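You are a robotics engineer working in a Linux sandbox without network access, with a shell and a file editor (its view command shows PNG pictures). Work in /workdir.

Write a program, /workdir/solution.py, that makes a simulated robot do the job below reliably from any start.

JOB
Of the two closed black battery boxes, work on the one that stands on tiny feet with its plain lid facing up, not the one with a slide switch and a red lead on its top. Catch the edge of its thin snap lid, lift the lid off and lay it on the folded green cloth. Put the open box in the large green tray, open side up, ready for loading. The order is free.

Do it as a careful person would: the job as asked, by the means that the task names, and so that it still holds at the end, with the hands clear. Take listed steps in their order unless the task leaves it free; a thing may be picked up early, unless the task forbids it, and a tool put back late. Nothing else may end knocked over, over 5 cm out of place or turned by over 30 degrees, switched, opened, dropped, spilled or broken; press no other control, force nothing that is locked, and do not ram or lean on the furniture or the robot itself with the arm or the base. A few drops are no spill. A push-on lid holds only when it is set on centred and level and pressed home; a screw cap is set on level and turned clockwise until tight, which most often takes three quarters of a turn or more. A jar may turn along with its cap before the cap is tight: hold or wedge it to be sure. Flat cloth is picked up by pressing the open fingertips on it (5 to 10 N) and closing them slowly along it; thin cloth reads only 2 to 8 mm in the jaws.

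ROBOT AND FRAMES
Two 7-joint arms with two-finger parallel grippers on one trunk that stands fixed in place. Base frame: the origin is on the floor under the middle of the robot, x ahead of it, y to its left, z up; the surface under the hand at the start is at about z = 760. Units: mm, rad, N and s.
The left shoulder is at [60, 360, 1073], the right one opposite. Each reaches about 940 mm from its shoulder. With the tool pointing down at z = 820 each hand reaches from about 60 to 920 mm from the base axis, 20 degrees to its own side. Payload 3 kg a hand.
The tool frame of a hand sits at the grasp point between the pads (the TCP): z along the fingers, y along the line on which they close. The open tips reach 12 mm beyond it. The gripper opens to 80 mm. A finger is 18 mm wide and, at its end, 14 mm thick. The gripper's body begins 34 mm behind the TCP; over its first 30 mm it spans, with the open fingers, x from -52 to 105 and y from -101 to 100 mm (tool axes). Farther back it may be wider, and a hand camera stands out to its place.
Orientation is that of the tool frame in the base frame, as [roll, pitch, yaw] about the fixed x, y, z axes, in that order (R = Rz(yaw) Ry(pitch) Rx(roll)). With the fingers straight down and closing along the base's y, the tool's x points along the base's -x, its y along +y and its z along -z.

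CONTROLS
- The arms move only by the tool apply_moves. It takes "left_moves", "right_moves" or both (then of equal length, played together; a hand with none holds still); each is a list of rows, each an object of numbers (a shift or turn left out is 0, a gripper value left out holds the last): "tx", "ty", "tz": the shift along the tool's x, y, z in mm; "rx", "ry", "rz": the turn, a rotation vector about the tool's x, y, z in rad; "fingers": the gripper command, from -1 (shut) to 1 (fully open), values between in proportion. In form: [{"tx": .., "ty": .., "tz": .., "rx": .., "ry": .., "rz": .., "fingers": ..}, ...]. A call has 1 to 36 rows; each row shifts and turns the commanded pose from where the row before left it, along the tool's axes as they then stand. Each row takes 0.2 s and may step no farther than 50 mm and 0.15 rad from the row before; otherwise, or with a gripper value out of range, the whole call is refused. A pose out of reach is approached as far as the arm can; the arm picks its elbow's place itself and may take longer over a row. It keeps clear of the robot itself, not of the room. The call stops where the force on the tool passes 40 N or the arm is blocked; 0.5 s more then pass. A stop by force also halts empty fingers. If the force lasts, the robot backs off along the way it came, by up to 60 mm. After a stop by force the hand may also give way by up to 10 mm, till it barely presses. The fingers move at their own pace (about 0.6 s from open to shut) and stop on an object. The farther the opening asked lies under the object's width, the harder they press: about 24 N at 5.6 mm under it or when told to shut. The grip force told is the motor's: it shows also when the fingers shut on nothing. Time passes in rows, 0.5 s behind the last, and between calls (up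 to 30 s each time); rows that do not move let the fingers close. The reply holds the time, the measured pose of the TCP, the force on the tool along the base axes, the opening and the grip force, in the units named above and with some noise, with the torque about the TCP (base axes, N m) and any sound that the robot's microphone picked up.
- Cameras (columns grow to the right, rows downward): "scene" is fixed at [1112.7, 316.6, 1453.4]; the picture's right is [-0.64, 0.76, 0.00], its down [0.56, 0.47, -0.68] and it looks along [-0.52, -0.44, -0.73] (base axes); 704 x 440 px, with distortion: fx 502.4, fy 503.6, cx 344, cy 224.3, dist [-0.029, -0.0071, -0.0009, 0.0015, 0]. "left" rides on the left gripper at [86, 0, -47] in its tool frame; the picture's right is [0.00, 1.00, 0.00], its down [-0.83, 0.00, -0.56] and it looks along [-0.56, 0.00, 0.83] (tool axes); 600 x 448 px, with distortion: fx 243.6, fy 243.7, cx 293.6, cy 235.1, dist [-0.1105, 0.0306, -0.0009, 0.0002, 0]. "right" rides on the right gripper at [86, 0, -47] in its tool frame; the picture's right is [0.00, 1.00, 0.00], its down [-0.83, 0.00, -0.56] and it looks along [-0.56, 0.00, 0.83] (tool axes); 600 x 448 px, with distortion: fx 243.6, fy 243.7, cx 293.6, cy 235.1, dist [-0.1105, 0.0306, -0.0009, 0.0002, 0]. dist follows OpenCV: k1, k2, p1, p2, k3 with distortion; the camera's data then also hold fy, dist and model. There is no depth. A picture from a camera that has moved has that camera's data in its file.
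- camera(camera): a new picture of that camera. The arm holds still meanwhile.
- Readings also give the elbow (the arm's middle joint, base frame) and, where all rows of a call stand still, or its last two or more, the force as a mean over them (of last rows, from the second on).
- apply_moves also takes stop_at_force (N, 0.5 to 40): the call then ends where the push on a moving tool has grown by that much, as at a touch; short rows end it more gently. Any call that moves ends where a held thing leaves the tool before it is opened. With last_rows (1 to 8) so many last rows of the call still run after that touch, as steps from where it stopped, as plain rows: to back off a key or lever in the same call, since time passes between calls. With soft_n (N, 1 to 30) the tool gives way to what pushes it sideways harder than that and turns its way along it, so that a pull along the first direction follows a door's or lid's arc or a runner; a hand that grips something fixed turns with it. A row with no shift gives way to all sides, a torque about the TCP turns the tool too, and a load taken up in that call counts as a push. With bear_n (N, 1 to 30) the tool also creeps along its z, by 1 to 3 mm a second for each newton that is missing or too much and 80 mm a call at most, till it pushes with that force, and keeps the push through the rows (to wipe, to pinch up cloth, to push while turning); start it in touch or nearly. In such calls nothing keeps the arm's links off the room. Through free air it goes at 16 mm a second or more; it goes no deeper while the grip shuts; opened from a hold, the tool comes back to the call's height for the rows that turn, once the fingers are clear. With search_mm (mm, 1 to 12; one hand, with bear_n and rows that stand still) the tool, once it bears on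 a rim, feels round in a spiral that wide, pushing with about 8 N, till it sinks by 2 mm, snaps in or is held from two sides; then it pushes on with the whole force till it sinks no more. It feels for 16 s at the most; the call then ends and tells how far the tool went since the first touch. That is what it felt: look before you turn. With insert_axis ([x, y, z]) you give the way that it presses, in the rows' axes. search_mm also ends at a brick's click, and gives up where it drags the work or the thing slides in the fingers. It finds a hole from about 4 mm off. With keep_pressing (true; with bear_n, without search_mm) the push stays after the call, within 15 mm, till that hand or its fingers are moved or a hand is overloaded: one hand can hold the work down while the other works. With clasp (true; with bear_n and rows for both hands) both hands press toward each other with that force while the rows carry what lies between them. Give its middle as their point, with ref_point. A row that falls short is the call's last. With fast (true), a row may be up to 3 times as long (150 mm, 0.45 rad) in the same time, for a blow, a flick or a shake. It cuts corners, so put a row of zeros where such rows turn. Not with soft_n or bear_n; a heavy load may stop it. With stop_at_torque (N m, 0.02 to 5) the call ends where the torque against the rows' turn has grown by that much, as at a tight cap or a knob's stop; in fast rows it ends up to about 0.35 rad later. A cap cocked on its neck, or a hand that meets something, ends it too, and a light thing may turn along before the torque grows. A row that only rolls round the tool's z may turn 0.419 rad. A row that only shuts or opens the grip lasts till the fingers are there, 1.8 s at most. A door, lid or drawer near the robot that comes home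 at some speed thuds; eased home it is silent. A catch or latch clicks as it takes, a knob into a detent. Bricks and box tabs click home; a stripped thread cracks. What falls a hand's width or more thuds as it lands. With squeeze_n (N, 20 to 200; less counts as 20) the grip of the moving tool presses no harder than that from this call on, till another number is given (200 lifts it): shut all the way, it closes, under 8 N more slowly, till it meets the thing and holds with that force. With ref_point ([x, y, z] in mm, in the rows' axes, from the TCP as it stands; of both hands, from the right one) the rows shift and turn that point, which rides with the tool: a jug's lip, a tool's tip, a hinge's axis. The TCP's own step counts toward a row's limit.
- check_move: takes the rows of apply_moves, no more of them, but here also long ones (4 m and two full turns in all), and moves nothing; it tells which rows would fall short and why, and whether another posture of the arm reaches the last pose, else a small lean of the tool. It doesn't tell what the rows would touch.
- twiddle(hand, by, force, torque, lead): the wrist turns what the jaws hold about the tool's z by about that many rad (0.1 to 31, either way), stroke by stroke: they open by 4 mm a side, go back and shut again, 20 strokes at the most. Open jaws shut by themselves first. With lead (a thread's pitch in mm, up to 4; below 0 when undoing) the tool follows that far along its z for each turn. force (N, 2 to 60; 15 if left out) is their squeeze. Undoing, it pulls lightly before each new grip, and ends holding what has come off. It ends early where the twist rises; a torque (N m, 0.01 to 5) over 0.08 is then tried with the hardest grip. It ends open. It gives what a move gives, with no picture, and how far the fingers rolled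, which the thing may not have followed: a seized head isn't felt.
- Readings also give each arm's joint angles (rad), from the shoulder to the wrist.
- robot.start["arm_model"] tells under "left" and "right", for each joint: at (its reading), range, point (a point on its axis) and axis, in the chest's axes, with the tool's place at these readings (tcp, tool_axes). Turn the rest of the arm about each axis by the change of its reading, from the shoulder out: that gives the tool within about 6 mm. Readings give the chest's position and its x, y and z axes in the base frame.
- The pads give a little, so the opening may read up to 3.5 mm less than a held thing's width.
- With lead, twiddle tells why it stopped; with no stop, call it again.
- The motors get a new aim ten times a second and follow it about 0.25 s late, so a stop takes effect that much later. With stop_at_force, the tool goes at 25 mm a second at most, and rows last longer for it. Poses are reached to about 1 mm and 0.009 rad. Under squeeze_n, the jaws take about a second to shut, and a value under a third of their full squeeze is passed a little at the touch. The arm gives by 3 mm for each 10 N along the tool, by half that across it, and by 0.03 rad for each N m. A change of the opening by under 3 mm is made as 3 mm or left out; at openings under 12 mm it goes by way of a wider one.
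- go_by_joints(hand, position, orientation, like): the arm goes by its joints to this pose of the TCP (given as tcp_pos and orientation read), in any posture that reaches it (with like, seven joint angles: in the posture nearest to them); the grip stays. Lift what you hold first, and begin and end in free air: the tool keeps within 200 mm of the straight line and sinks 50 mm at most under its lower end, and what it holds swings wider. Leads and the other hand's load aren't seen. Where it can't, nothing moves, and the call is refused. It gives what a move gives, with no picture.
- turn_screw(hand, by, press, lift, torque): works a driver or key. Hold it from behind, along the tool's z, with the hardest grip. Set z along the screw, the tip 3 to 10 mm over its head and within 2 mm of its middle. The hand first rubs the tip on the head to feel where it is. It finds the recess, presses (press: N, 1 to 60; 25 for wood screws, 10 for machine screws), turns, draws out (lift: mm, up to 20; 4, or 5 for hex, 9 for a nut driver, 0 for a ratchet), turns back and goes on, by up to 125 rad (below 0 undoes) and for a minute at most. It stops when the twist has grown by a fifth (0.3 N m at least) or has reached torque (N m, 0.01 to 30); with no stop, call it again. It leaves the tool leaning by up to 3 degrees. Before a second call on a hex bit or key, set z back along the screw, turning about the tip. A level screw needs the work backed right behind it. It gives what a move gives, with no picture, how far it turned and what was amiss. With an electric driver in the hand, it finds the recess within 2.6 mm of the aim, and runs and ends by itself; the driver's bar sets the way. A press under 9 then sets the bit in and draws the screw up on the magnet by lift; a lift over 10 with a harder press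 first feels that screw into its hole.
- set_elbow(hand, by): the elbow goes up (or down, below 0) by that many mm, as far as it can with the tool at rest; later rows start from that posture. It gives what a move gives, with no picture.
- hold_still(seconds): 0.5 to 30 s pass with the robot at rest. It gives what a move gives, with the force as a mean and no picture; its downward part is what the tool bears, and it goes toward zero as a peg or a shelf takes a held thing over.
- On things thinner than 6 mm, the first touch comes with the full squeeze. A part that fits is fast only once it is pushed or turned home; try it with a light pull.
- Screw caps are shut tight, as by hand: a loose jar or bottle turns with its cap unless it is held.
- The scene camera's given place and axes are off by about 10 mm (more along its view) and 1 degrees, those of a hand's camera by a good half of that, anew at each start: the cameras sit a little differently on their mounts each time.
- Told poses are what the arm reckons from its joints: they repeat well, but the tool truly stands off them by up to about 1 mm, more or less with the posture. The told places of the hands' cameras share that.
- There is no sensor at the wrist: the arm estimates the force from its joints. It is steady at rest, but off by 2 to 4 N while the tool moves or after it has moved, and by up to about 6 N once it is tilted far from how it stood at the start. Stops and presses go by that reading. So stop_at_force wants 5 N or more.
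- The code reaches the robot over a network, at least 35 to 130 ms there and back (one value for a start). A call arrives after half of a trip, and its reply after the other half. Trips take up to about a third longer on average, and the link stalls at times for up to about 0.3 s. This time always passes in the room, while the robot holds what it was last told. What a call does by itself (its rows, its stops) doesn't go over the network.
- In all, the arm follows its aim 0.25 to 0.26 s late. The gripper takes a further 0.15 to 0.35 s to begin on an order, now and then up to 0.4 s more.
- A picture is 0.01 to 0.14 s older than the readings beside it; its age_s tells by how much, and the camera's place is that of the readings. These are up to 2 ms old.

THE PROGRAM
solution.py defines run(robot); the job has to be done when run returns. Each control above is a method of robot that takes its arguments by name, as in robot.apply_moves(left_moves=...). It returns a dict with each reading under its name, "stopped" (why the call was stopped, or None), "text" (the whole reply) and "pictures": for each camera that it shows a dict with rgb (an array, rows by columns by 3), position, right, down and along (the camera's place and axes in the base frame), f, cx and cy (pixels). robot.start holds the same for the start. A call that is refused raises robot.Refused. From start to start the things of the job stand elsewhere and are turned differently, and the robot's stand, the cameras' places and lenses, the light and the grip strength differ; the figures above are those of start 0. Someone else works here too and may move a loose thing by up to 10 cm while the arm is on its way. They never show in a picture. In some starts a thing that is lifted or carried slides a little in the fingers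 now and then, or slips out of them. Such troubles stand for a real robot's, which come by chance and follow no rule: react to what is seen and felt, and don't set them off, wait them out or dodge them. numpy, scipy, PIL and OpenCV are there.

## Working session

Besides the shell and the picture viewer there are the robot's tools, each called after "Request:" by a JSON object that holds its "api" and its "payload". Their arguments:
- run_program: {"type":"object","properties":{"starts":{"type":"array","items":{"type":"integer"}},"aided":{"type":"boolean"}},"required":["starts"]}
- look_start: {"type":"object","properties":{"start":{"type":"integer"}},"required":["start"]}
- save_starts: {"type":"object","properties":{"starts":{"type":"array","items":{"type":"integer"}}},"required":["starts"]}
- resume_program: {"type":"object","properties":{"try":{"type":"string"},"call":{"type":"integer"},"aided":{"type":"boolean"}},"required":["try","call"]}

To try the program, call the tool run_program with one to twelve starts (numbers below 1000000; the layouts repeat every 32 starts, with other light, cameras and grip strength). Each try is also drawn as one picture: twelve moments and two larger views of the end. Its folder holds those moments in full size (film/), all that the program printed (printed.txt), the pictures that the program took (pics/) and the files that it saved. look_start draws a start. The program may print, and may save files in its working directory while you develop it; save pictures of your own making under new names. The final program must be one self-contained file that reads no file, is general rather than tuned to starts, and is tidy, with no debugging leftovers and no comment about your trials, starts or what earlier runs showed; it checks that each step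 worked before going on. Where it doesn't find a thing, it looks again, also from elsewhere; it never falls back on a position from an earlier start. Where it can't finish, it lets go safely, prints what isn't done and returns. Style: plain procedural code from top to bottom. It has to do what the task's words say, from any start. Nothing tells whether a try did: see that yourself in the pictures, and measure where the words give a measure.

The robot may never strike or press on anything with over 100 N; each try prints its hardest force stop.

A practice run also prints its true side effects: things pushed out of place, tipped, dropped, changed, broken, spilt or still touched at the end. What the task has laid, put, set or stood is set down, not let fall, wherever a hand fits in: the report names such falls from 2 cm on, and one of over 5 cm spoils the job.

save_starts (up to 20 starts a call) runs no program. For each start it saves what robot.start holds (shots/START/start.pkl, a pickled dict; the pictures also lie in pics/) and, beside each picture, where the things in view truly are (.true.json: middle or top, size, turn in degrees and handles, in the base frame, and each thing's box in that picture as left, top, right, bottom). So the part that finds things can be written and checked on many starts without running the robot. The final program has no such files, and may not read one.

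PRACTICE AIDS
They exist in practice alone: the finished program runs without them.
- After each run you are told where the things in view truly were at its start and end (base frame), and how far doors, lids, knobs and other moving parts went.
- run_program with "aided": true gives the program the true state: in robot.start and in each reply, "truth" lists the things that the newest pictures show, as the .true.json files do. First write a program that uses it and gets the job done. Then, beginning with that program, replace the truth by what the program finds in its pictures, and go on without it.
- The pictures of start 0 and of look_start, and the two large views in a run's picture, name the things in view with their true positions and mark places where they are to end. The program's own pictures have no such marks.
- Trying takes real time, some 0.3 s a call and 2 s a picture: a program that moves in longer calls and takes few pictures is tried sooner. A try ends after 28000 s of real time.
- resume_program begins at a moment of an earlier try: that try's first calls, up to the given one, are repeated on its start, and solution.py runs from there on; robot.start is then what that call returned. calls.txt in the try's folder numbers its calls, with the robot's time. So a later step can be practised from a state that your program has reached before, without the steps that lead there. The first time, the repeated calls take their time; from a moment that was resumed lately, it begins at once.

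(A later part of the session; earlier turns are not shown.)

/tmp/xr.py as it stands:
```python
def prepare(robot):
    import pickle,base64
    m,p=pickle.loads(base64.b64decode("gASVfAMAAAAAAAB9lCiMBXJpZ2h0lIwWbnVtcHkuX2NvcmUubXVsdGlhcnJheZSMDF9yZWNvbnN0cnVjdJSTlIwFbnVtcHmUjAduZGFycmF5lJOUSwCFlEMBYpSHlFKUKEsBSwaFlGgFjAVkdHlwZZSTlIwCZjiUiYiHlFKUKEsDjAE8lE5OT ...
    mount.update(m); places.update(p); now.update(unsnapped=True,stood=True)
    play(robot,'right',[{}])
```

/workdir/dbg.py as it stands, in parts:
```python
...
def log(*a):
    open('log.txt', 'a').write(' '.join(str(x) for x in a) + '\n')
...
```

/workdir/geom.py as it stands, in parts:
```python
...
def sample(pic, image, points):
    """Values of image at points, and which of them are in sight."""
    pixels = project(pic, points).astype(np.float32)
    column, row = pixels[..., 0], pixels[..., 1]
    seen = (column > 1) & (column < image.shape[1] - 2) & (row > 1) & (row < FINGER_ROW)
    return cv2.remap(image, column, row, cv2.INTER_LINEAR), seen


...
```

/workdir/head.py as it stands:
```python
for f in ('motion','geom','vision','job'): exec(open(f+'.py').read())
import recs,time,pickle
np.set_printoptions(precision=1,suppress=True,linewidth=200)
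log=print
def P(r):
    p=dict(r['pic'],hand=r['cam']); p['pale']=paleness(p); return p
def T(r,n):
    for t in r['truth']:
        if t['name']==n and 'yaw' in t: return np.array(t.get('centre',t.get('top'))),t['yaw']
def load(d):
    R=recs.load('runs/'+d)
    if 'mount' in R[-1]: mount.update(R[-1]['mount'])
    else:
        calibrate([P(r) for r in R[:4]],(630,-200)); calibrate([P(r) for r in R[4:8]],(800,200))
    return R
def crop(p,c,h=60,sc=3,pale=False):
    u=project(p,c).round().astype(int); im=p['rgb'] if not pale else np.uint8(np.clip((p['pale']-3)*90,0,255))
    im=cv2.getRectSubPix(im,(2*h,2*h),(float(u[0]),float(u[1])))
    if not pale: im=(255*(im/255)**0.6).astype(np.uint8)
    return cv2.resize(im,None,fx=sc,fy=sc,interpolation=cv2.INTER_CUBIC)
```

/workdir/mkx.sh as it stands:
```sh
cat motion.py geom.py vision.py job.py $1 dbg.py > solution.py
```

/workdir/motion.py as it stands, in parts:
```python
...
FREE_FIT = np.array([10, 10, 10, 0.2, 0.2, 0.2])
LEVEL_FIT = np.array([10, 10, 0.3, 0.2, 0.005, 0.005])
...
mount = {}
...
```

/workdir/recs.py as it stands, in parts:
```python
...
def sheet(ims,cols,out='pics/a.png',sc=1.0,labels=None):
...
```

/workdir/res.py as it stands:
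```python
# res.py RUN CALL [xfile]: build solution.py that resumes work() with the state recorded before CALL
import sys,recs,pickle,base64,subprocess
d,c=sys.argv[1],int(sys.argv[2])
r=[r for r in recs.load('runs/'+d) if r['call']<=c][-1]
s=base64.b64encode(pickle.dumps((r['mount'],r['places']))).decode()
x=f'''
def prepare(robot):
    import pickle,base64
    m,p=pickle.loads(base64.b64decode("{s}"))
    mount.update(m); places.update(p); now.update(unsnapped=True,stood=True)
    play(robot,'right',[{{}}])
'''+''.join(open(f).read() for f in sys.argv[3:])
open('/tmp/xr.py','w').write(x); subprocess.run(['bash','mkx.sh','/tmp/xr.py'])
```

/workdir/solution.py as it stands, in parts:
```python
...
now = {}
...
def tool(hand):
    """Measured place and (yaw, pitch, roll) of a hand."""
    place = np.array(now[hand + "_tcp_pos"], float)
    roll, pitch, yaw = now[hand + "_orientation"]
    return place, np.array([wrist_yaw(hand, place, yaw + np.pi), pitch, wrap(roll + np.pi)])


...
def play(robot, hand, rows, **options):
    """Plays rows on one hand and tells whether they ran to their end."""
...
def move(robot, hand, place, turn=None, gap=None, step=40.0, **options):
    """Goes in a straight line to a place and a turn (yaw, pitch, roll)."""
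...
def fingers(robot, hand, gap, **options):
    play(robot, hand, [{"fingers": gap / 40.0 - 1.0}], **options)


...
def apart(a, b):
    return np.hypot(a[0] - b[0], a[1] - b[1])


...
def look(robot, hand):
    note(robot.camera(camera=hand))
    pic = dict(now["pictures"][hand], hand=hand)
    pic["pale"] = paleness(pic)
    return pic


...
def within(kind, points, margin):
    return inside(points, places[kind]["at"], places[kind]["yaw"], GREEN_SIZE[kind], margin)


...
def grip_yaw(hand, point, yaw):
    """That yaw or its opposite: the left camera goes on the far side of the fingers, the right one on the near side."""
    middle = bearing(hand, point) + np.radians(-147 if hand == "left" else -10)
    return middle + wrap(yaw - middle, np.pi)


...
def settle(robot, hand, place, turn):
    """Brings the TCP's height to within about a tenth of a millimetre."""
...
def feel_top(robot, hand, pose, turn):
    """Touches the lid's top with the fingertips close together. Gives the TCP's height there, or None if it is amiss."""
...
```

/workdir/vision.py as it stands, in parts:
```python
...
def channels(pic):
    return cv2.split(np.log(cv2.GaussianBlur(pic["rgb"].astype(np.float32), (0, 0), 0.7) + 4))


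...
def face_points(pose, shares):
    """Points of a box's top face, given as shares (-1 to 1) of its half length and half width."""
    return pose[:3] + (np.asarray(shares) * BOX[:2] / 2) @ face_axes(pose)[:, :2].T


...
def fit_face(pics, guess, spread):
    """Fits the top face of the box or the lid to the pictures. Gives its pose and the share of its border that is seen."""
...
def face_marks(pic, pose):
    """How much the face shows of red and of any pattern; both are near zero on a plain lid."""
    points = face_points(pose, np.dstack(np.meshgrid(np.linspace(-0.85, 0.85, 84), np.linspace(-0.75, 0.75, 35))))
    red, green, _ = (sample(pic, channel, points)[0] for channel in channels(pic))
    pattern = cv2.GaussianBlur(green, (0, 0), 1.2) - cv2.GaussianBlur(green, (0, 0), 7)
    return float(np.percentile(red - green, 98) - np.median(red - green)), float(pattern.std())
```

View /workdir/pics/a.png

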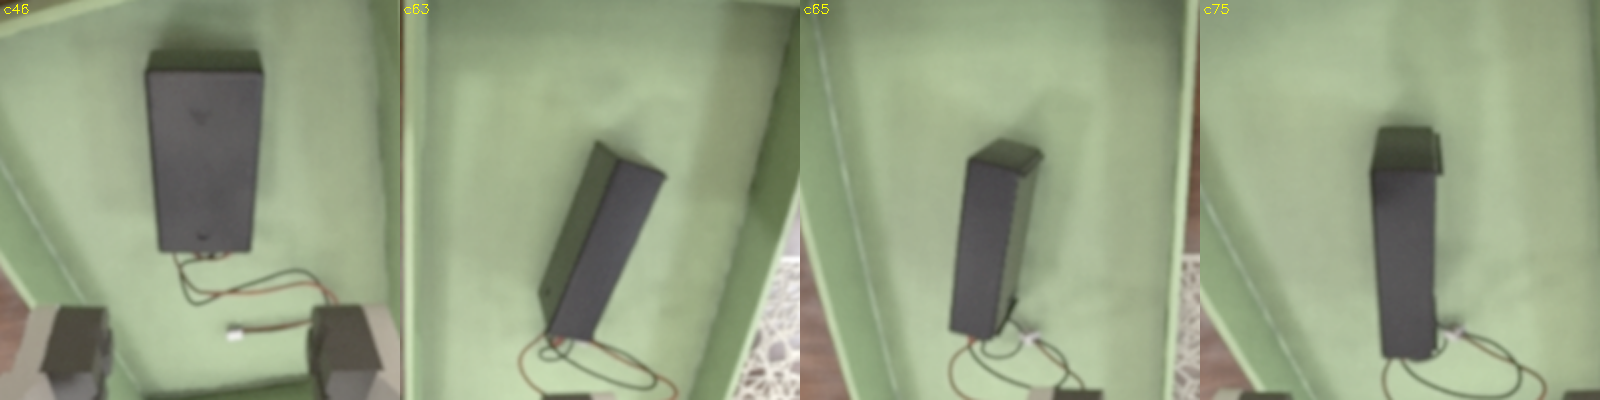

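```bash
cd /workdir; cat > x7.py <<'P'

def work(robot):
    now["unsnapped"]=False
    look(robot,'right')
    for g in (38,35,32,0):
        fingers(robot,'right',g,squeeze_n=200)
        look(robot,'right')
    fingers(robot,'right',42)
    look(robot,'right')
def rest(robot,hand): pass
P
python3 res.py 038_start40 58 x7.py; sed -i "s/    play(robot,'right',\[{}\])//" solution.py
```

```text
(no output)
```

Request:
{"api": "resume_program", "payload": {"try": "038_start40", "call": 58, "aided": true}}

```text
start 40: the program ran to its end; ended at 110 s after 11 calls; force stops 0; side effects: box a tipped; picture: runs/039_start40/film.png
truly, at the start (base frame, mm): footed battery box middle [764.0, 123.0, 770.0], turned -94.0 degrees; folded cleaning cloth middle [612.0, -357.0, 770.0], turned -75.0 degrees; kit tray top [563.0, -99.0, 763.0], turned 177.0 degrees; purple nine volt battery middle [647.0, 216.0, 769.0], turned -89.0 degrees; alkaline battery middle [648.0, 253.0, 768.0], turned 3.0 degrees; alkaline battery middle [648.0, 239.0, 768.0], turned 3.0 degrees; red jumper wire middle [615.0, 312.0, 762.0]; red jumper wire middle [629.0, 314.0, 762.0]; red button cap middle [773.0, -273.0, 773.0], slid to -0.0 (shut 0.0, open 0.0); green button cap middle [781.0, -293.0, 773.0], slid to -0.0 (shut 0.0, open 0.0); black jumper wire middle [620.0, 353.0, 762.0]; red battery lead middle [665.0, 152.0, 771.0]; black battery lead middle [667.0, 154.0, 770.0]; orange jumper wire middle [636.0, 354.0, 762.0]; white button cap middle [798.0, -325.0, 773.0], slid to -0.0 (shut 0.0, open 0.0); buttons tray middle [790.0, -300.0, 767.0], turned -90.0 degrees
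truly, at the end (base frame, mm): footed battery box middle [545.0, -98.0, 779.0], turned 87.0 degrees; folded cleaning cloth middle [612.0, -357.0, 770.0], turned -75.0 degrees; kit tray top [563.0, -99.0, 763.0], turned 177.0 degrees; footed battery box lid middle [542.0, -107.0, 779.0], turned 87.0 degrees; kit tray middle [563.0, -99.0, 775.0], turned 177.0 degrees; red battery lead middle [580.0, -100.0, 781.0]; black battery lead middle [583.0, -101.0, 780.0]; barrel plug middle [650.0, 103.0, 766.0], turned 107.0 degrees; flat box plug middle [679.0, 94.0, 763.0], turned -121.0 degrees; red jumper wire middle [615.0, 312.0, 762.0]; black jumper wire middle [620.0, 353.0, 762.0]; red jumper wire middle [629.0, 314.0, 762.0]; orange jumper wire middle [636.0, 354.0, 762.0]; black holder lead middle [694.0, 94.0, 764.0]; red holder lead middle [695.0, 95.0, 764.0]; green jumper wire middle [642.0, 358.0, 762.0]
truly, parts that move: red button cap slides from 0 (shut) to 0 (open) mm: -0 at the start, -0 to -0 on the way, -0 at the end; green button cap slides from 0 (shut) to 0 (open) mm: -0 at the start, -0 to -0 on the way, -0 at the end; white button cap slides from 0 (shut) to 0 (open) mm: -0 at the start, -0 to -0 on the way, -0 at the end; blue button cap slides from 0 (shut) to 0 (open) mm: -0 at the start, -0 to -0 on the way, -0 at the end; propeller turns from 0 (shut) to 360 (open) degrees: 0 at the start, 0 to 0 on the way, 0 at the end; yellow button cap slides from 0 (shut) to 0 (open) mm: -0 at the start, -0 to -0 on the way, -0 at the end
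Done: the open box stands in the tray and its lid lies on the cloth.
```

```bash
cd /workdir; cat runs/039_start40/log.txt | cut -c1-170; python3 - <<'P'
exec(open('head.py').read())
R=load('039_start40')
ims=[];L=[]
for k in (0,2,4,5):
    r=R[k]; ims.append((255*(r['pic']['rgb'][60:400,120:480]/255)**0.6).astype(np.uint8)); L.append(f"c{r['call']}")
recs.sheet(ims,4,labels=L)
P
```

```text
1 PIC 0 r look ('box', [543, -105, 779], 87, 91) ('box lid', [540, -114, 779], 87, 91)
2 r fingers 100.1 [516.6, -89.8, 792.0] [3.138, 0.002, 2.836] [0.6, 0.9, 1.7] g 38.2 0.0 
3 PIC 1 r look ('box', [543, -105, 779], 87, 91) ('box lid', [540, -114, 779], 87, 91)
4 r fingers 101.5 [516.6, -89.8, 792.0] [3.14, 0.002, 2.836] [0.8, 0.8, 1.6] g 35.4 0.0 
5 PIC 2 r look ('box', [543, -105, 779], 87, 91) ('box lid', [540, -114, 779], 87, 91)
6 r fingers 102.9 [516.6, -89.8, 792.0] [3.14, 0.002, 2.836] [0.8, 1.0, 1.6] g 32.2 0.1 
7 PIC 3 r look ('box', [543, -104, 779], 87, 91) ('box lid', [540, -113, 779], 87, 91)
8 r fingers 108.6 [516.6, -89.8, 792.0] [3.138, 0.002, 2.836] [0.8, 0.8, 1.8] g 18.5 22.5 
9 PIC 4 r look ('box', [545, -97, 779], -77, 90) ('box lid', [542, -107, 779], -97, 90)
10 r fingers 110.0 [516.6, -89.8, 792.0] [3.138, 0.002, 2.836] [0.8, 0.9, 1.6] g 42.4 0.1 
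11 PIC 5 r look ('box', [545, -98, 779], 87, 91) ('box lid', [542, -107, 779], 87, 91)
PRINT Done: the open box stands in the tray and its lid lies on the cloth.
```

View /workdir/pics/a.png

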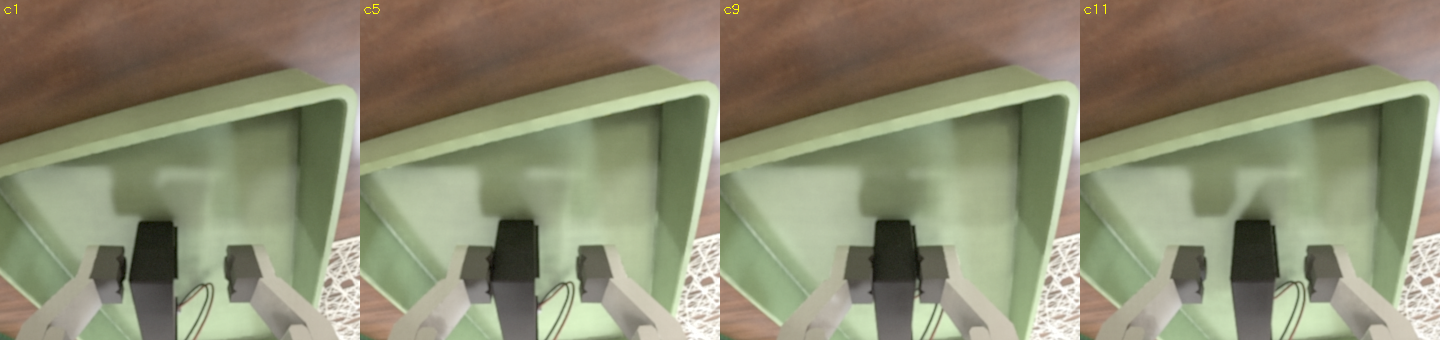

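```bash
cd /workdir; cat > x7.py <<'P'

def work(robot):
    now["unsnapped"]=False
    look(robot,'right')
    for i in range(12):
        fingers(robot,'right',42)
        look(robot,'right')
        play(robot,'right',[{}]*8)
        look(robot,'right')
        fingers(robot,'right',0,squeeze_n=200)
        look(robot,'right')
        if now['right_finger_gap']<28 or now['unsnapped']: break
def rest(robot,hand): pass
P
python3 res.py 038_start40 54 x7.py; sed -i "s/    play(robot,'right',\[{}\])//" solution.py
```

```text
(no output)
```

Request:
{"api": "resume_program", "payload": {"try": "038_start40", "call": 54, "aided": true}}

```text
start 40: the program ran to its end; ended at 105 s after 13 calls; force stops 0; side effects: box a is still touched; box a/cap is still touched; picture: runs/040_start40/film.png
truly, at the start (base frame, mm): footed battery box middle [764.0, 123.0, 770.0], turned -94.0 degrees; folded cleaning cloth middle [612.0, -357.0, 770.0], turned -75.0 degrees; kit tray top [563.0, -99.0, 763.0], turned 177.0 degrees; purple nine volt battery middle [647.0, 216.0, 769.0], turned -89.0 degrees; alkaline battery middle [648.0, 253.0, 768.0], turned 3.0 degrees; alkaline battery middle [648.0, 239.0, 768.0], turned 3.0 degrees; red jumper wire middle [615.0, 312.0, 762.0]; red jumper wire middle [629.0, 314.0, 762.0]; red button cap middle [773.0, -273.0, 773.0], slid to -0.0 (shut 0.0, open 0.0); green button cap middle [781.0, -293.0, 773.0], slid to -0.0 (shut 0.0, open 0.0); black jumper wire middle [620.0, 353.0, 762.0]; red battery lead middle [665.0, 152.0, 771.0]; black battery lead middle [667.0, 154.0, 770.0]; orange jumper wire middle [636.0, 354.0, 762.0]; white button cap middle [798.0, -325.0, 773.0], slid to -0.0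 (shut 0.0, open 0.0); buttons tray middle [790.0, -300.0, 767.0], turned -90.0 degrees
truly, at the end (base frame, mm): footed battery box middle [510.0, -87.0, 771.0], turned -107.0 degrees; folded cleaning cloth middle [612.0, -357.0, 770.0], turned -75.0 degrees; kit tray top [564.0, -98.0, 763.0], turned 177.0 degrees; footed battery box lid middle [510.0, -87.0, 781.0], turned -107.0 degrees; kit tray middle [564.0, -98.0, 775.0], turned 177.0 degrees; red battery lead middle [579.0, -85.0, 773.0]; black battery lead middle [582.0, -86.0, 770.0]; footed box plug middle [611.0, -106.0, 765.0], turned -14.0 degrees; barrel plug middle [650.0, 103.0, 766.0], turned 107.0 degrees; flat box plug middle [679.0, 94.0, 763.0], turned -121.0 degrees; red jumper wire middle [615.0, 312.0, 762.0]; black jumper wire middle [620.0, 353.0, 762.0]; red jumper wire middle [629.0, 314.0, 762.0]; orange jumper wire middle [636.0, 354.0, 762.0]; black holder lead middle [694.0, 94.0, 764.0]; red holder lead middle [695.0, 95.0, 764.0]
truly, parts that move: red button cap slides from 0 (shut) to 0 (open) mm: -0 at the start, -0 to -0 on the way, -0 at the end; green button cap slides from 0 (shut) to 0 (open) mm: -0 at the start, -0 to -0 on the way, -0 at the end; white button cap slides from 0 (shut) to 0 (open) mm: -0 at the start, -0 to -0 on the way, -0 at the end; blue button cap slides from 0 (shut) to 0 (open) mm: -0 at the start, -0 to -0 on the way, -0 at the end; propeller turns from 0 (shut) to 360 (open) degrees: 0 at the start, 0 to 0 on the way, 0 at the end; yellow button cap slides from 0 (shut) to 0 (open) mm: -0 at the start, -0 to -0 on the way, -0 at the end
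Done: the open box stands in the tray and its lid lies on the cloth.
```

```bash
cd /workdir; cat runs/040_start40/log.txt | cut -c1-170 | head -40
```

```text
1 PIC 0 r look ('box', [516, -89, 771], -107, 1) ('box lid', [516, -89, 781], -107, 1)
2 r fingers 95.5 [515.8, -89.2, 791.8] [3.14, 0.002, 2.845] [1.1, 0.6, 2.1] g 42.4 0.0 
3 PIC 1 r look ('box', [509, -92, 771], -104, 1) ('box lid', [509, -92, 781], -104, 1)
4 r work 97.9 [515.9, -89.2, 791.8] [3.14, 0.002, 2.845] [1.2, 0.7, 1.9] g 42.4 0.1 
5 PIC 2 r look ('box', [509, -92, 771], -104, 1) ('box lid', [509, -92, 781], -104, 1)
6 r fingers 99.5 [515.8, -89.2, 792.0] [3.14, 0.002, 2.845] [1.2, 0.7, 1.9] g 32.2 23.2 
7 PIC 3 r look ('box', [511, -87, 772], -107, 4) ('box lid', [511, -88, 782], -107, 4)
8 r fingers 100.7 [515.8, -89.2, 792.0] [3.14, 0.002, 2.845] [1.2, 0.6, 1.9] g 42.1 0.1 
9 PIC 4 r look ('box', [510, -89, 771], -107, 1) ('box lid', [509, -89, 781], -107, 1)
10 r work 103.0 [515.8, -89.2, 792.0] [3.14, 0.002, 2.845] [1.0, 0.7, 1.8] g 42.1 0.1 
11 PIC 5 r look ('box', [510, -89, 771], -107, 1) ('box lid', [509, -89, 781], -107, 1)
12 r fingers 104.8 [515.9, -89.1, 792.2] [3.14, 0.002, 2.845] [1.1, 0.8, 2.3] g 32.0 22.7  heard: pop
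13 PIC 6 r look ('box', [510, -87, 771], -107, 1) ('box lid', [510, -87, 781], -107, 1)
PRINT Done: the open box stands in the tray and its lid lies on the cloth.
```

```bash
cd /workdir; python3 - <<'P'
import glob,re,numpy as np
for f in sorted(glob.glob('runs/02[459]*/log.txt')+glob.glob('runs/03[18]*/log.txt')):
    prev=None;n=0;out=[];lifted=False
    for l in open(f):
        m=re.search(r"PIC \d+ (\w) (\S+) \('box', \[(.*?)\], (-?\d+), (\d+)\)",l)
        if l.startswith('  pinch'): n+=1
        if m:
            p=np.array(eval(m[3]));
            if m[2]=='lift_lid/hover': prev=(p,int(m[4]));n=0
            elif prev is not None and n:
                out.append(f"n{n}:{np.hypot(*(p-prev[0])[:2]):.0f}mm/t{m[5]}"); prev=None
    print(f[5:-8],*out,end=' | ')
P
```

```text
024_start13 n1:4mm/t0 n1:1mm/t0 | 024_start17 n1:0mm/t0 | 024_start20 n1:1mm/t0 | 024_start25 n1:1mm/t3 n1:0mm/t2 | 025_start21 n1:2mm/t0 | 025_start23 n1:0mm/t0 | 025_start29 n1:0mm/t0 | 025_start30 n1:0mm/t3 | 025_start45 n1:1mm/t0 | 025_start52 n1:1mm/t1 | 029_start24 n1:2mm/t4 | 029_start25 n1:13mm/t0 n1:1mm/t0 | 029_start26 n2:2mm/t2 | 029_start27 n1:1mm/t0 | 029_start28 n1:2mm/t4 n1:0mm/t4 | 029_start29 n1:1mm/t4 | 029_start30 n2:1mm/t3 | 029_start45 n5:1mm/t0 | 031_start31 n1:1mm/t0 | 031_start32 n1:2mm/t4 | 031_start33 n2:1mm/t1 | 031_start34 n1:0mm/t2 n12:1mm/t2 n12:2mm/t2 n12:1mm/t2 n12:2mm/t2 n12:2mm/t2 n12:2mm/t2 n2:0mm/t1 | 031_start35 n1:2mm/t4 | 031_start56 n1:4mm/t4 | 031_start57 n1:1mm/t3 | 031_start60 n1:24mm/t2 n1:1mm/t2 | 031_start61 n1:1mm/t0 | 031_start62 n1:1mm/t5 | 038_start36 n1:1mm/t0 | 038_start37 n2:1mm/t0 | 038_start38 n9:1mm/t1 n1:1mm/t0 | 038_start39 n1:1mm/t0 | 038_start40 n2:30mm/t91 | 038_start41 n8:1mm/t0 | 038_start42 n2:4mm/t0 | 038_start43 n1:1mm/t0 | 038_start44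 n1:1mm/t0 | 038_start46 n1:0mm/t0 | 
```

```bash
cd /workdir; cat > x7.py <<'P'

def tr(robot):
    look(robot,'right')
    t=[t for t in now['truth'] if t['name']=='footed battery box'][0]
    return np.array([*t['centre'],t['yaw'],t['tilt']],float)
def release(robot,m):
    if m=='A': fingers(robot,'right',42)
    if m=='B': fingers(robot,'right',35); fingers(robot,'right',42)
    if m=='C': play(robot,'right',[{"fingers":g/40-1} for g in (28,29,30,31,32,33,34,35,36)]); fingers(robot,'right',42)
def work(robot):
    now["unsnapped"]=False
    hand='right'; touch=794.0; k=0
    b=tr(robot)
    for i in range(90):
        m='CBA'[k%3]
        popped=now['unsnapped']
        release(robot,m)
        c=tr(robot)
        log('RES',m,'pop' if popped else 'no ',round(np.hypot(*(c-b)[:2])),'b',b,'c',c)
        k+=not popped
        if c[4]>30: break
        yaw=grip_yaw(hand,c,np.radians(c[3]+90)); turn=(yaw,0)
        if popped or apart(c,tool(hand)[0])>3:
            move(robot,hand,[*tool(hand)[0][:2],touch+9],step=5)
            now['unsnapped']=False
            touch=feel_top(robot,hand,np.array([c[0],c[1],781.]),turn) or touch
            move(robot,hand,[c[0],c[1],touch+6],turn)
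            fingers(robot,hand,42)
        d=(2.3,2.6,2.1,1.5)[i%4]
        settle(robot,hand,np.array([c[0],c[1],touch-d]),turn)
        z=tool(hand)[0][2]
        fingers(robot,hand,0,squeeze_n=200)
        b=tr(robot)
        log('PIN',round(touch,1),round(touch-z,2),now['right_finger_gap'],now['unsnapped'],round(np.hypot(*(c-b)[:2])))
        if now['right_finger_gap']<28 or not within('tray',b,-35): break
def rest(robot,hand): pass
P
python3 res.py 038_start40 54 x7.py; sed -i "s/    play(robot,'right',\[{}\])//" solution.py
```

```text
(no output)
```

Request:
{"api": "resume_program", "payload": {"try": "038_start40", "call": 54, "aided": true}}

```text
start 40: the program ran to its end; ended at 1118 s after 903 calls; force stops 0; side effects: box a/cap is still touched; picture: runs/041_start40/film.png
truly, at the start (base frame, mm): footed battery box middle [764.0, 123.0, 770.0], turned -94.0 degrees; folded cleaning cloth middle [612.0, -357.0, 770.0], turned -75.0 degrees; kit tray top [563.0, -99.0, 763.0], turned 177.0 degrees; purple nine volt battery middle [647.0, 216.0, 769.0], turned -89.0 degrees; alkaline battery middle [648.0, 253.0, 768.0], turned 3.0 degrees; alkaline battery middle [648.0, 239.0, 768.0], turned 3.0 degrees; red jumper wire middle [615.0, 312.0, 762.0]; red jumper wire middle [629.0, 314.0, 762.0]; red button cap middle [773.0, -273.0, 773.0], slid to -0.0 (shut 0.0, open 0.0); green button cap middle [781.0, -293.0, 773.0], slid to -0.0 (shut 0.0, open 0.0); black jumper wire middle [620.0, 353.0, 762.0]; red battery lead middle [665.0, 152.0, 771.0]; black battery lead middle [667.0, 154.0, 770.0]; orange jumper wire middle [636.0, 354.0, 762.0]; white button cap middle [798.0, -325.0, 773.0], slid to -0.0 (shut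 0.0, open 0.0); buttons tray middle [790.0, -300.0, 767.0], turned -90.0 degrees
truly, at the end (base frame, mm): footed battery box middle [517.0, -112.0, 771.0], turned -96.0 degrees; folded cleaning cloth middle [612.0, -357.0, 770.0], turned -75.0 degrees; kit tray top [565.0, -97.0, 763.0], turned 177.0 degrees; footed battery box lid middle [517.0, -112.0, 782.0], turned -96.0 degrees; kit tray middle [565.0, -97.0, 775.0], turned 177.0 degrees; red battery lead middle [582.0, -94.0, 772.0]; black battery lead middle [587.0, -95.0, 769.0]; footed box plug middle [620.0, -104.0, 765.0], turned 2.0 degrees; red jumper wire middle [615.0, 312.0, 762.0]; black jumper wire middle [620.0, 353.0, 762.0]; barrel plug middle [650.0, 103.0, 766.0], turned 168.0 degrees; red jumper wire middle [629.0, 314.0, 762.0]; orange jumper wire middle [636.0, 354.0, 762.0]; green jumper wire middle [642.0, 358.0, 762.0]; white jumper wire middle [648.0, 353.0, 762.0]; flat box plug middle [679.0, 94.0, 763.0], turned -121.0 degrees
truly, parts that move: red button cap slides from 0 (shut) to 0 (open) mm: -0 at the start, -0 to -0 on the way, -0 at the end; green button cap slides from 0 (shut) to 0 (open) mm: -0 at the start, -0 to -0 on the way, -0 at the end; white button cap slides from 0 (shut) to 0 (open) mm: -0 at the start, -0 to -0 on the way, -0 at the end
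Done: the open box stands in the tray and its lid lies on the cloth.
```

```bash
cd /workdir; grep -E '^(RES|PIN)' runs/041_start40/log.txt | awk '/^PIN/{p=$3"/"$4"/"$6} /^RES/{printf "%s %s:%s:%s | ", p,$2,$3,$4}'; grep -E '^RES' runs/041_start40/log.txt | tail -1
```

```text
 C:no:0 | 2.2/32.0/1 B:pop:1 | 2.5/32.2/0 B:pop:0 | 2.2/32.0/1 B:pop:0 | 1.5/32.0/0 B:no:0 | 1.8/32.2/0 A:pop:0 | 3.4/32.2/0 A:no:0 | 2.0/32.0/1 C:pop:0 | 1.6/32.0/0 C:no:0 | 2.4/32.0/0 B:pop:0 | 2.5/32.0/0 B:no:0 | 2.4/32.0/0 A:no:0 | 1.4/32.0/0 C:no:0 | 2.4/32.0/1 B:no:0 | 2.5/32.0/0 A:no:0 | 2.1/32.0/0 C:no:0 | 1.4/32.0/0 B:no:0 | 2.2/32.0/1 A:no:0 | 2.8/32.0/0 C:no:0 | 2.1/32.0/0 B:no:0 | 1.4/32.0/1 A:no:0 | 2.4/32.0/0 C:no:0 | 2.6/32.0/0 B:no:0 | 2.1/32.0/1 A:no:0 | 1.4/32.0/0 C:no:0 | 2.4/32.0/0 B:no:0 | 2.5/32.0/1 A:no:0 | 2.0/32.0/0 C:no:0 | 1.5/32.0/0 B:no:0 | 2.3/32.0/0 A:no:0 | 2.7/32.0/0 C:no:0 | 2.1/32.0/0 B:no:0 | 1.4/32.0/0 A:no:0 | 2.2/32.0/0 C:no:0 | 2.5/32.0/0 B:no:0 | 2.2/32.0/0 A:no:0 | 1.5/32.0/1 C:no:0 | 2.4/32.0/0 B:no:0 | 2.6/32.0/1 A:no:0 | 2.2/32.0/0 C:no:0 | 1.4/32.0/1 B:no:0 | 2.3/32.0/0 A:no:0 | 1.9/32.0/0 C:no:0 | 2.0/32.0/0 B:no:0 | 1.1/32.0/0 A:no:1 | 2.3/32.0/0 C:no:0 | 2.7/32.0/0 B:no:0 | 1.5/32.0/0 A:no:0 | 1.6/32.0/0 C:no:0 | 2.8/32.0/1 B:no:0 | 2.7/32.0/0 A:no:0 | 2.0/32.0/1 C:no:0 | 1.4/32.0/0 B:no:0 | 2.4/32.0/0 A:no:0 | 2.5/32.0/1 C:no:0 | 2.1/32.0/0 B:no:0 | 1.5/32.0/1 A:no:0 | 2.2/32.0/0 C:no:0 | 2.7/32.0/1 B:no:0 | 2.0/32.0/0 A:no:0 | 1.4/32.0/0 C:no:0 | 2.2/32.0/0 B:no:0 | 2.6/32.0/0 A:no:0 | 2.8/32.0/0 C:no:0 | 1.5/32.0/0 B:no:0 | 2.0/32.0/0 A:no:0 | 2.7/32.0/0 C:no:0 | 2.4/32.0/1 B:no:0 | 1.4/32.0/0 A:no:0 | 2.4/32.0/1 C:no:0 | 2.5/32.0/0 B:no:0 | 2.0/32.0/1 A:no:0 | 1.6/32.0/0 C:no:0 | 2.1/32.0/0 B:no:0 | 2.5/32.0/1 A:no:0 | 2.2/32.0/1 C:no:0 | 1.4/32.0/0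 B:no:0 | 2.2/32.0/0 A:no:0 | 2.8/32.0/0 C:no:0 | 2.0/32.0/1 B:no:0 | 0.9/32.0/1 A:no:0 | 2.4/32.0/1 C:no:0 | 2.5/32.0/0 B:no:0 | 2.0/32.0/1 A:no:0 | 1.4/32.0/0 C:no:0 | 2.3/32.0/1 B:no:0 | 2.6/32.0/0 A:no:0 | 2.2/32.0/0 C:no:0 | 1.8/32.0/0 B:no:0 | 2.5/32.0/0 A:no:0 | RES A no  0 b [ 517. -112.  771.  -96.    1.] c [ 517. -112.  771.  -96.    1.]
```

```bash
cd /workdir; python3 - <<'P'
s=open('x7.py').read()
a=s.index('def work')
s=s[:a]+'''def work(robot):
    now["unsnapped"]=False
    hand='right'; touch=794.0; k=2
    b=tr(robot)
    for i in range(80):
        m='CBA'[k%3]
        popped=now['unsnapped']
        release(robot,m)
        c=tr(robot)
        log('RES',m,'pop' if popped else 'no ',round(np.hypot(*(c-b)[:2])),'b',b,'c',c)
        k+=not popped
        if c[4]>30: break
        yaw=grip_yaw(hand,c,np.radians(c[3]+90)); turn=(yaw,0)
        if popped or apart(c,tool(hand)[0])>3:
            for j in range(4):
                move(robot,hand,[*tool(hand)[0][:2],touch+9],step=5)
                touch=feel_top(robot,hand,np.array([c[0],c[1],781.]),turn) or touch
                if now['unsnapped']: play(robot,hand,[{}]*8,bear_n=15); play(robot,hand,[{}]*8,bear_n=4); touch=tool(hand)[0][2]
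                move(robot,hand,[c[0],c[1],touch+6],turn)
                if not now['unsnapped']: break
                fingers(robot,hand,80)
                t2=(yaw+(np.pi/2)*(1 if np.cos(yaw+np.pi/2-0.5)>0 else -1),0)
                move(robot,hand,[c[0],c[1],touch+6],t2); move(robot,hand,[c[0],c[1],touch-5],t2,step=3)
                fingers(robot,hand,0); fingers(robot,hand,80); move(robot,hand,[c[0],c[1],touch+6],t2)
                move(robot,hand,[c[0],c[1],touch+6],turn); move(robot,hand,[c[0],c[1],touch-5],turn,step=3)
                fingers(robot,hand,0); fingers(robot,hand,45); c=tr(robot)
            if now['unsnapped']: break
            fingers(robot,hand,42)
        d=(2.5,2.9,3.3,1.5)[i%4]
        settle(robot,hand,np.array([c[0],c[1],touch-d]),turn)
        z=tool(hand)[0][2]
        fingers(robot,hand,0,squeeze_n=200)
        b=tr(robot)
        log('PIN',round(touch,1),round(touch-z,2),now['right_finger_gap'],now['unsnapped'],round(np.hypot(*(c-b)[:2])),int(b[4]))
        if now['right_finger_gap']<28 or not within('tray',b,-35): break
def rest(robot,hand): pass
'''
open('x7.py','w').write(s)
P
python3 res.py 038_start40 54 x7.py; sed -i "s/    play(robot,'right',\[{}\])//" solution.py
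```

```text
(no output)
```

Request:
{"api": "resume_program", "payload": {"try": "038_start40", "call": 54, "aided": true}}

```text
start 40: the program ran to its end; ended at 1152 s after 879 calls; force stops 0; side effects: box a is still touched; box a/cap is still touched; picture: runs/042_start40/film.png
truly, at the start (base frame, mm): footed battery box middle [764.0, 123.0, 770.0], turned -94.0 degrees; folded cleaning cloth middle [612.0, -357.0, 770.0], turned -75.0 degrees; kit tray top [563.0, -99.0, 763.0], turned 177.0 degrees; purple nine volt battery middle [647.0, 216.0, 769.0], turned -89.0 degrees; alkaline battery middle [648.0, 253.0, 768.0], turned 3.0 degrees; alkaline battery middle [648.0, 239.0, 768.0], turned 3.0 degrees; red jumper wire middle [615.0, 312.0, 762.0]; red jumper wire middle [629.0, 314.0, 762.0]; red button cap middle [773.0, -273.0, 773.0], slid to -0.0 (shut 0.0, open 0.0); green button cap middle [781.0, -293.0, 773.0], slid to -0.0 (shut 0.0, open 0.0); black jumper wire middle [620.0, 353.0, 762.0]; red battery lead middle [665.0, 152.0, 771.0]; black battery lead middle [667.0, 154.0, 770.0]; orange jumper wire middle [636.0, 354.0, 762.0]; white button cap middle [798.0, -325.0, 773.0], slid to -0.0 (shut 0.0, open 0.0); buttons tray middle [790.0, -300.0, 767.0], turned -90.0 degrees
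truly, at the end (base frame, mm): footed battery box middle [514.0, -92.0, 770.0], turned -111.0 degrees; folded cleaning cloth middle [612.0, -357.0, 770.0], turned -75.0 degrees; kit tray top [564.0, -104.0, 762.0], turned 172.0 degrees; footed battery box lid middle [514.0, -92.0, 780.0], turned -110.0 degrees; kit tray middle [564.0, -104.0, 774.0], turned 172.0 degrees; red battery lead middle [576.0, -92.0, 773.0]; black battery lead middle [579.0, -93.0, 769.0]; footed box plug middle [604.0, -110.0, 765.0], turned -13.0 degrees; barrel plug middle [650.0, 103.0, 766.0], turned -145.0 degrees; red jumper wire middle [615.0, 312.0, 762.0]; flat box plug middle [679.0, 94.0, 763.0], turned -121.0 degrees; black jumper wire middle [620.0, 353.0, 762.0]; red jumper wire middle [630.0, 314.0, 762.0]; orange jumper wire middle [636.0, 354.0, 762.0]; green jumper wire middle [642.0, 359.0, 762.0]; black holder lead middle [695.0, 95.0, 764.0]
truly, parts that move: red button cap slides from 0 (shut) to 0 (open) mm: -0 at the start, -0 to -0 on the way, -0 at the end; green button cap slides from 0 (shut) to 0 (open) mm: -0 at the start, -0 to -0 on the way, -0 at the end; white button cap slides from 0 (shut) to 0 (open) mm: -0 at the start, -0 to -0 on the way, -0 at the end
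Done: the open box stands in the tray and its lid lies on the cloth.
```

```bash
cd /workdir; grep -E '^(RES|PIN)' runs/042_start40/log.txt | awk '/^PIN/{p=$3"/"$4"/t"$7} /^RES/{printf "%s %s:%s:%s | ", p,$2,$3,$4}'; grep -E '^RES' runs/042_start40/log.txt | tail -1
```

```text
 A:no:4 | 2.6/32.2/t1 C:no:1 | 2.8/32.0/t2 B:pop:0 | 2.9/32.2/t2 B:no:1 | 1.5/32.0/t2 A:no:0 | 2.9/32.2/t2 C:no:1 | 3.0/32.2/t2 B:no:0 | 4.0/32.2/t2 A:no:1 | 1.5/32.0/t2 C:no:0 | 2.5/32.2/t2 B:no:0 | 2.8/32.2/t2 A:no:0 | 4.1/32.5/t2 C:no:0 | 1.5/32.0/t2 B:no:0 | 2.5/32.2/t2 A:no:0 | 2.8/32.2/t2 C:no:0 | 3.4/32.5/t2 B:no:0 | 1.4/32.0/t2 A:no:1 | 2.5/32.2/t2 C:no:0 | 2.8/32.2/t2 B:no:0 | 3.4/32.2/t2 A:no:0 | 1.8/32.0/t2 C:pop:0 | 2.5/32.0/t2 C:pop:0 | 3.0/32.0/t2 C:pop:0 | 3.3/32.2/t2 C:no:0 | 1.4/32.0/t2 B:no:0 | 2.4/32.2/t2 A:pop:0 | 2.8/32.2/t2 A:no:0 | 3.4/32.2/t2 C:no:0 | 1.5/32.0/t2 B:no:0 | 2.6/32.2/t2 A:pop:0 | 2.9/32.2/t2 A:no:0 | 3.5/32.2/t2 C:no:1 | 1.9/32.0/t2 B:no:0 | 2.5/32.2/t2 A:no:0 | 3.0/32.2/t2 C:no:0 | 3.2/32.2/t2 B:no:0 | 1.7/32.0/t2 A:no:0 | 2.6/32.2/t2 C:no:0 | 2.8/32.2/t2 B:no:0 | 3.3/32.2/t2 A:no:0 | 1.2/32.0/t2 C:no:0 | 2.4/32.2/t2 B:no:0 | 2.8/32.2/t2 A:no:0 | 3.4/32.2/t2 C:no:1 | 1.3/32.0/t2 B:no:0 | 2.6/32.2/t2 A:no:0 | 2.9/32.2/t2 C:no:0 | 3.3/32.5/t2 B:no:0 | 1.5/32.0/t2 A:no:0 | 2.4/32.0/t2 C:pop:0 | 2.8/32.2/t2 C:no:0 | 2.8/32.2/t2 B:pop:0 | 1.6/32.0/t2 B:no:0 | 2.5/32.0/t2 A:pop:0 | 2.5/32.5/t2 A:no:0 | 3.2/32.2/t2 C:pop:0 | 1.5/32.0/t2 C:no:0 | 3.0/32.2/t2 B:no:0 | 3.0/32.2/t2 A:no:0 | 3.2/32.2/t2 C:no:0 | 1.4/32.0/t2 B:no:0 | 2.6/32.2/t2 A:no:0 | 2.8/32.2/t2 C:no:0 | 3.3/32.2/t2 B:no:0 | 1.5/32.0/t2 A:no:0 | 2.5/32.0/t2 C:no:0 | 3.0/32.2/t2 B:no:0 | 3.2/32.2/t2 A:no:0 | 1.4/32.0/t2 C:no:0 | 2.6/32.0/t2 B:no:0 | 2.9/32.0/t2 A:pop:1 | 3.4/32.2/t2 A:pop:0 | 1.5/32.0/t2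 A:no:0 | 2.4/32.2/t2 C:no:0 | 2.9/32.5/t2 B:no:0 | 2.8/32.5/t2 A:no:0 | 1.6/32.0/t2 C:no:0 | 2.6/32.5/t2 B:pop:0 | 2.8/32.5/t2 B:pop:0 | 3.3/32.5/t2 B:no:0 | RES B no  0 b [ 514.  -92.  770. -111.    2.] c [ 514.  -92.  770. -111.    2.]
```

```bash
cd /workdir; python3 - <<'P'
s=open('x7.py').read()
a=s.index('def work')
open('x8.py','w').write(s[:a]+'''def work(robot):
    release(robot,'C'); log('RES',tr(robot))
def rest(robot,hand): pass
''')
P
python3 res.py 038_start40 54 x8.py; sed -i "s/    play(robot,'right',\[{}\])//" solution.py
```

```text
(no output)
```

Request:
{"api": "resume_program", "payload": {"try": "038_start40", "call": 54, "aided": true}}

```text
start 40: the program ran to its end; ended at 98 s after 3 calls; force stops 0; side effects: none; picture: runs/043_start40/film.png
truly, at the start (base frame, mm): footed battery box middle [764.0, 123.0, 770.0], turned -94.0 degrees; folded cleaning cloth middle [612.0, -357.0, 770.0], turned -75.0 degrees; kit tray top [563.0, -99.0, 763.0], turned 177.0 degrees; purple nine volt battery middle [647.0, 216.0, 769.0], turned -89.0 degrees; alkaline battery middle [648.0, 253.0, 768.0], turned 3.0 degrees; alkaline battery middle [648.0, 239.0, 768.0], turned 3.0 degrees; red jumper wire middle [615.0, 312.0, 762.0]; red jumper wire middle [629.0, 314.0, 762.0]; red button cap middle [773.0, -273.0, 773.0], slid to -0.0 (shut 0.0, open 0.0); green button cap middle [781.0, -293.0, 773.0], slid to -0.0 (shut 0.0, open 0.0); black jumper wire middle [620.0, 353.0, 762.0]; red battery lead middle [665.0, 152.0, 771.0]; black battery lead middle [667.0, 154.0, 770.0]; orange jumper wire middle [636.0, 354.0, 762.0]; white button cap middle [798.0, -325.0, 773.0], slid to -0.0 (shut 0.0, open 0.0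); buttons tray middle [790.0, -300.0, 767.0], turned -90.0 degrees
truly, at the end (base frame, mm): footed battery box middle [508.0, -86.0, 771.0], turned -107.0 degrees; folded cleaning cloth middle [612.0, -357.0, 770.0], turned -75.0 degrees; kit tray top [563.0, -99.0, 763.0], turned 177.0 degrees; footed battery box lid middle [508.0, -86.0, 781.0], turned -107.0 degrees; kit tray middle [563.0, -99.0, 775.0], turned 177.0 degrees; red battery lead middle [578.0, -84.0, 773.0]; black battery lead middle [581.0, -85.0, 771.0]; footed box plug middle [612.0, -106.0, 765.0], turned -11.0 degrees; barrel plug middle [650.0, 103.0, 766.0], turned 107.0 degrees; flat box plug middle [679.0, 94.0, 763.0], turned -121.0 degrees; red jumper wire middle [615.0, 312.0, 762.0]; black jumper wire middle [620.0, 353.0, 762.0]; red jumper wire middle [629.0, 314.0, 762.0]; orange jumper wire middle [636.0, 354.0, 762.0]; black holder lead middle [694.0, 94.0, 764.0]; red holder lead middle [695.0, 95.0, 764.0]
truly, parts that move: red button cap slides from 0 (shut) to 0 (open) mm: -0 at the start, -0 to -0 on the way, -0 at the end; green button cap slides from 0 (shut) to 0 (open) mm: -0 at the start, -0 to -0 on the way, -0 at the end; white button cap slides from 0 (shut) to 0 (open) mm: -0 at the start, -0 to -0 on the way, -0 at the end
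Done: the open box stands in the tray and its lid lies on the cloth.
```

```bash
cd /workdir; python3 - <<'P'
exec(open('head.py').read())
import glob
def face(p,pose):
    pts=face_points(pose,np.dstack(np.meshgrid(np.linspace(-1.1,1.1,150),np.linspace(-1.2,1.2,78))))
    im=sample(p,p['rgb'].astype(np.float32),pts)[0]
    m=np.median(im[20:60,20:130]); return np.uint8(np.clip(im/m*110,0,255))
ims=[];L=[]
R=recs.load('runs/037_start31'); mount.update(R[0]['mount'])
for k in (6,7,9):
    p=P(R[k]); pose,s=fit_face([p],np.array([536.3,-46.3,775.1,np.radians(37.6),0,0]),LEVEL_FIT); ims.append(face(p,pose)); L.append('under')
for d in sorted(glob.glob('runs/038*'))+sorted(glob.glob('runs/029*'))[:3]:
    R=load(d[5:])
    I=[r for r in R if r['cam']=='left' and 'inspect' in r['who']][:1]
    for r in I:
        p=P(r); t=T(r,'flat battery box')
        if t is not None:
            pose,s=fit_face([p],np.array([*t[0][:2],779,np.radians(t[1]+90),0,0]),LEVEL_FIT); ims.append(face(p,pose)); L.append('flat'+d[-2:])
    r=[r for r in R if r['cam']=='right' and 'inspect' in r['who']][0]
    p=P(r); t=T(r,'footed battery box')
    pose,s=fit_face([p],np.array([*t[0][:2],781,np.radians(t[1]+90),0,0]),LEVEL_FIT); ims.append(face(p,pose)); L.append('lid'+d[-2:])
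recs.sheet(ims,8,labels=L)
P
```

```text
(no output)
```

View /workdir/pics/a.png

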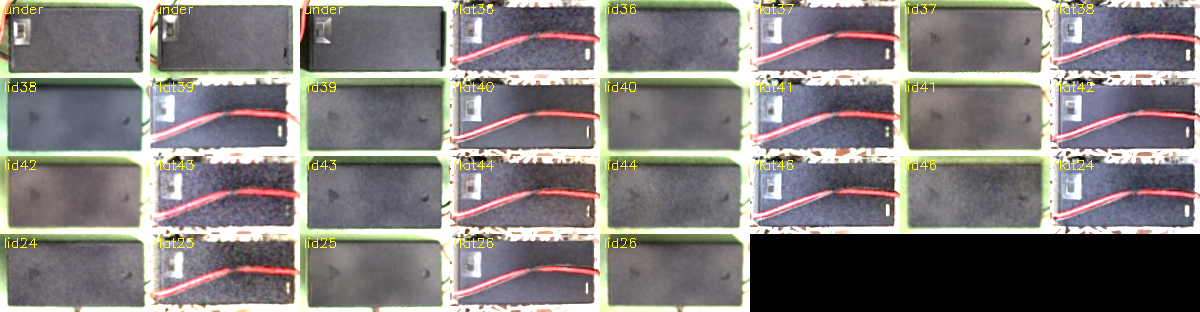

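```bash
cd /workdir; cat > t_sw.py <<'P'
exec(open('head.py').read())
import glob
def switch(pic,pose):
    patch=np.dstack(np.meshgrid(np.linspace(0.72,0.88,9),np.linspace(0.05,0.55,12)))
    g=channels(pic)[1]
    f=lambda s: sample(pic,g,face_points(pose,patch*s))[0].mean()
    return [f([w,w])-f([w,-w]) for w in (1,-1)]
U=[];C=[];O=[];Ld=[]
for d in ['runs/037_start31']+sorted(glob.glob('runs/038*')+glob.glob('runs/029*')+glob.glob('runs/031*')):
    R=recs.load(d); mount.update(R[-1]['mount'])
    I=[r for r in R if 'inspect' in r['who']][:12]
    for a,b in zip(I[::2],I[1::2]):
        ps=[P(a),P(b)]
        tb={t['name']:t for t in a['truth']}
        bx=tb.get('footed battery box'); ld=tb.get('footed battery box lid')
        if not bx: continue
        closed=ld and apart(ld['centre'],bx['centre'])<4
        for t,dz in ((bx,10 if closed else 7),(None if closed else ld,1)):
            if not t or 20<t['tilt']<160: continue
            pose,s=fit_face(ps,np.array([*t['centre'][:2],t['centre'][2]+dz-1,np.radians(t['yaw']+90),0,0]),FREE_FIT)
            if s<0.6: continue
            v=np.mean([switch(p,pose) for p in ps],0); m=np.min([face_marks(p,pose) for p in ps],0)
            (Ld if t is ld else U if t['tilt']>160 else C if closed else O).append((v.max(),v.min(),m[1],pose[2],s))
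np.set_printoptions(precision=3)
for n,v in (('under',U),('closed',C),('open',O),('lid',Ld)):
    v=np.array(v); print(n,len(v)); print(np.percentile(v,[0,5,50,95,100],axis=0).T)
P
python3 t_sw.py
```

```text
under 4
[[  0.239   0.239   0.26    0.292   0.294]
 [ -0.05   -0.05   -0.046  -0.039  -0.038]
 [  0.062   0.062   0.064   0.069   0.07 ]
 [775.125 775.195 775.63  776.11  776.189]
 [  0.945   0.951   0.984   0.998   1.   ]]
closed 66
[[  0.034   0.059   0.102   0.139   0.161]
 [ -0.096  -0.073  -0.021   0.036   0.046]
 [  0.027   0.03    0.034   0.038   0.04 ]
 [775.896 776.348 778.8   782.861 783.137]
 [  0.625   0.926   0.988   1.      1.   ]]
open 47
[[ -0.038   0.014   0.154   0.353   0.853]
 [ -0.714  -0.094   0.      0.111   0.133]
 [  0.      0.      0.244   0.311   0.33 ]
 [771.491 774.822 778.873 781.146 782.042]
 [  0.607   0.668   0.898   0.974   0.992]]
lid 50
[[ -0.006   0.009   0.089   0.955   1.661]
 [ -1.351  -0.393  -0.021   0.065   0.073]
 [  0.      0.      0.04    0.055   0.059]
 [761.133 763.444 780.634 783.142 784.174]
 [  0.773   0.921   1.      1.      1.   ]]
```

```bash
cd /workdir; python3 - <<'P'
s=open('t_sw.py').read()
a=s.index('def switch'); b=s.index('U=[]')
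s=s[:a]+'''def switch(pic,pose):
    points = face_points(pose, np.dstack(np.meshgrid(np.linspace(-0.85, 0.85, 84), np.linspace(-0.75, 0.75, 35))))
    g=sample(pic,channels(pic)[1],points)[0]
    g=cv2.GaussianBlur(g,(0,0),1.5)
    ends=[g[:,:16],g[:,-16:]]
    a=max(np.percentile(e[5:-5],92)-np.median(e) for e in ends)
    b=np.percentile((g-cv2.GaussianBlur(g,(0,0),9))[4:-4],98.5)
    return [a,b]
'''+s[b:]
s=s.replace("v=np.mean([switch(p,pose) for p in ps],0)","v=np.min([switch(p,pose) for p in ps],0)").replace("(v.max(),v.min(),m[1],pose[2],s)","(v[0],v[1],m[1])").replace("if s<0.6: continue","if s<0.6 or apart(pose,a['read'][a['cam']+'_tcp_pos'])>130: continue")
open('t_sw.py','w').write(s)
P
python3 t_sw.py
```

```text
Traceback (most recent call last):
  File "/workdir/t_sw.py", line 24, in <module>
    if s<0.6 or apart(pose,a['read'][a['cam']+'_tcp_pos'])>130: continue
                           ~~~~~~~~~^^^^^^^^^^^^^^^^^^^^^
KeyError: 'right_tcp_pos'
```

```bash
cd /workdir; sed -i "s/apart(pose,a\['read'\]\[a\['cam'\]+'_tcp_pos'\])>130/max(project(p,face_points(pose,CORNERS))[:,1].max() for p in ps)>305 or min(project(p,face_points(pose,CORNERS)).min() for p in ps)<3 or max(project(p,face_points(pose,CORNERS)).max() for p in ps)>597/" t_sw.py; python3 t_sw.py
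```

```text
under 4
[[0.175 0.188 0.263 0.351 0.367]
 [0.068 0.072 0.103 0.157 0.166]
 [0.062 0.062 0.064 0.069 0.07 ]]
closed 66
[[0.037 0.044 0.06  0.104 0.114]
 [0.044 0.046 0.059 0.068 0.073]
 [0.027 0.03  0.034 0.038 0.04 ]]
open 32
[[0.173 0.189 0.234 0.307 0.439]
 [0.472 0.491 0.61  0.683 0.701]
 [0.214 0.23  0.265 0.318 0.33 ]]
lid 34
[[0.043 0.047 0.096 0.147 0.156]
 [0.036 0.039 0.086 0.115 0.119]
 [0.02  0.022 0.044 0.056 0.059]]
```

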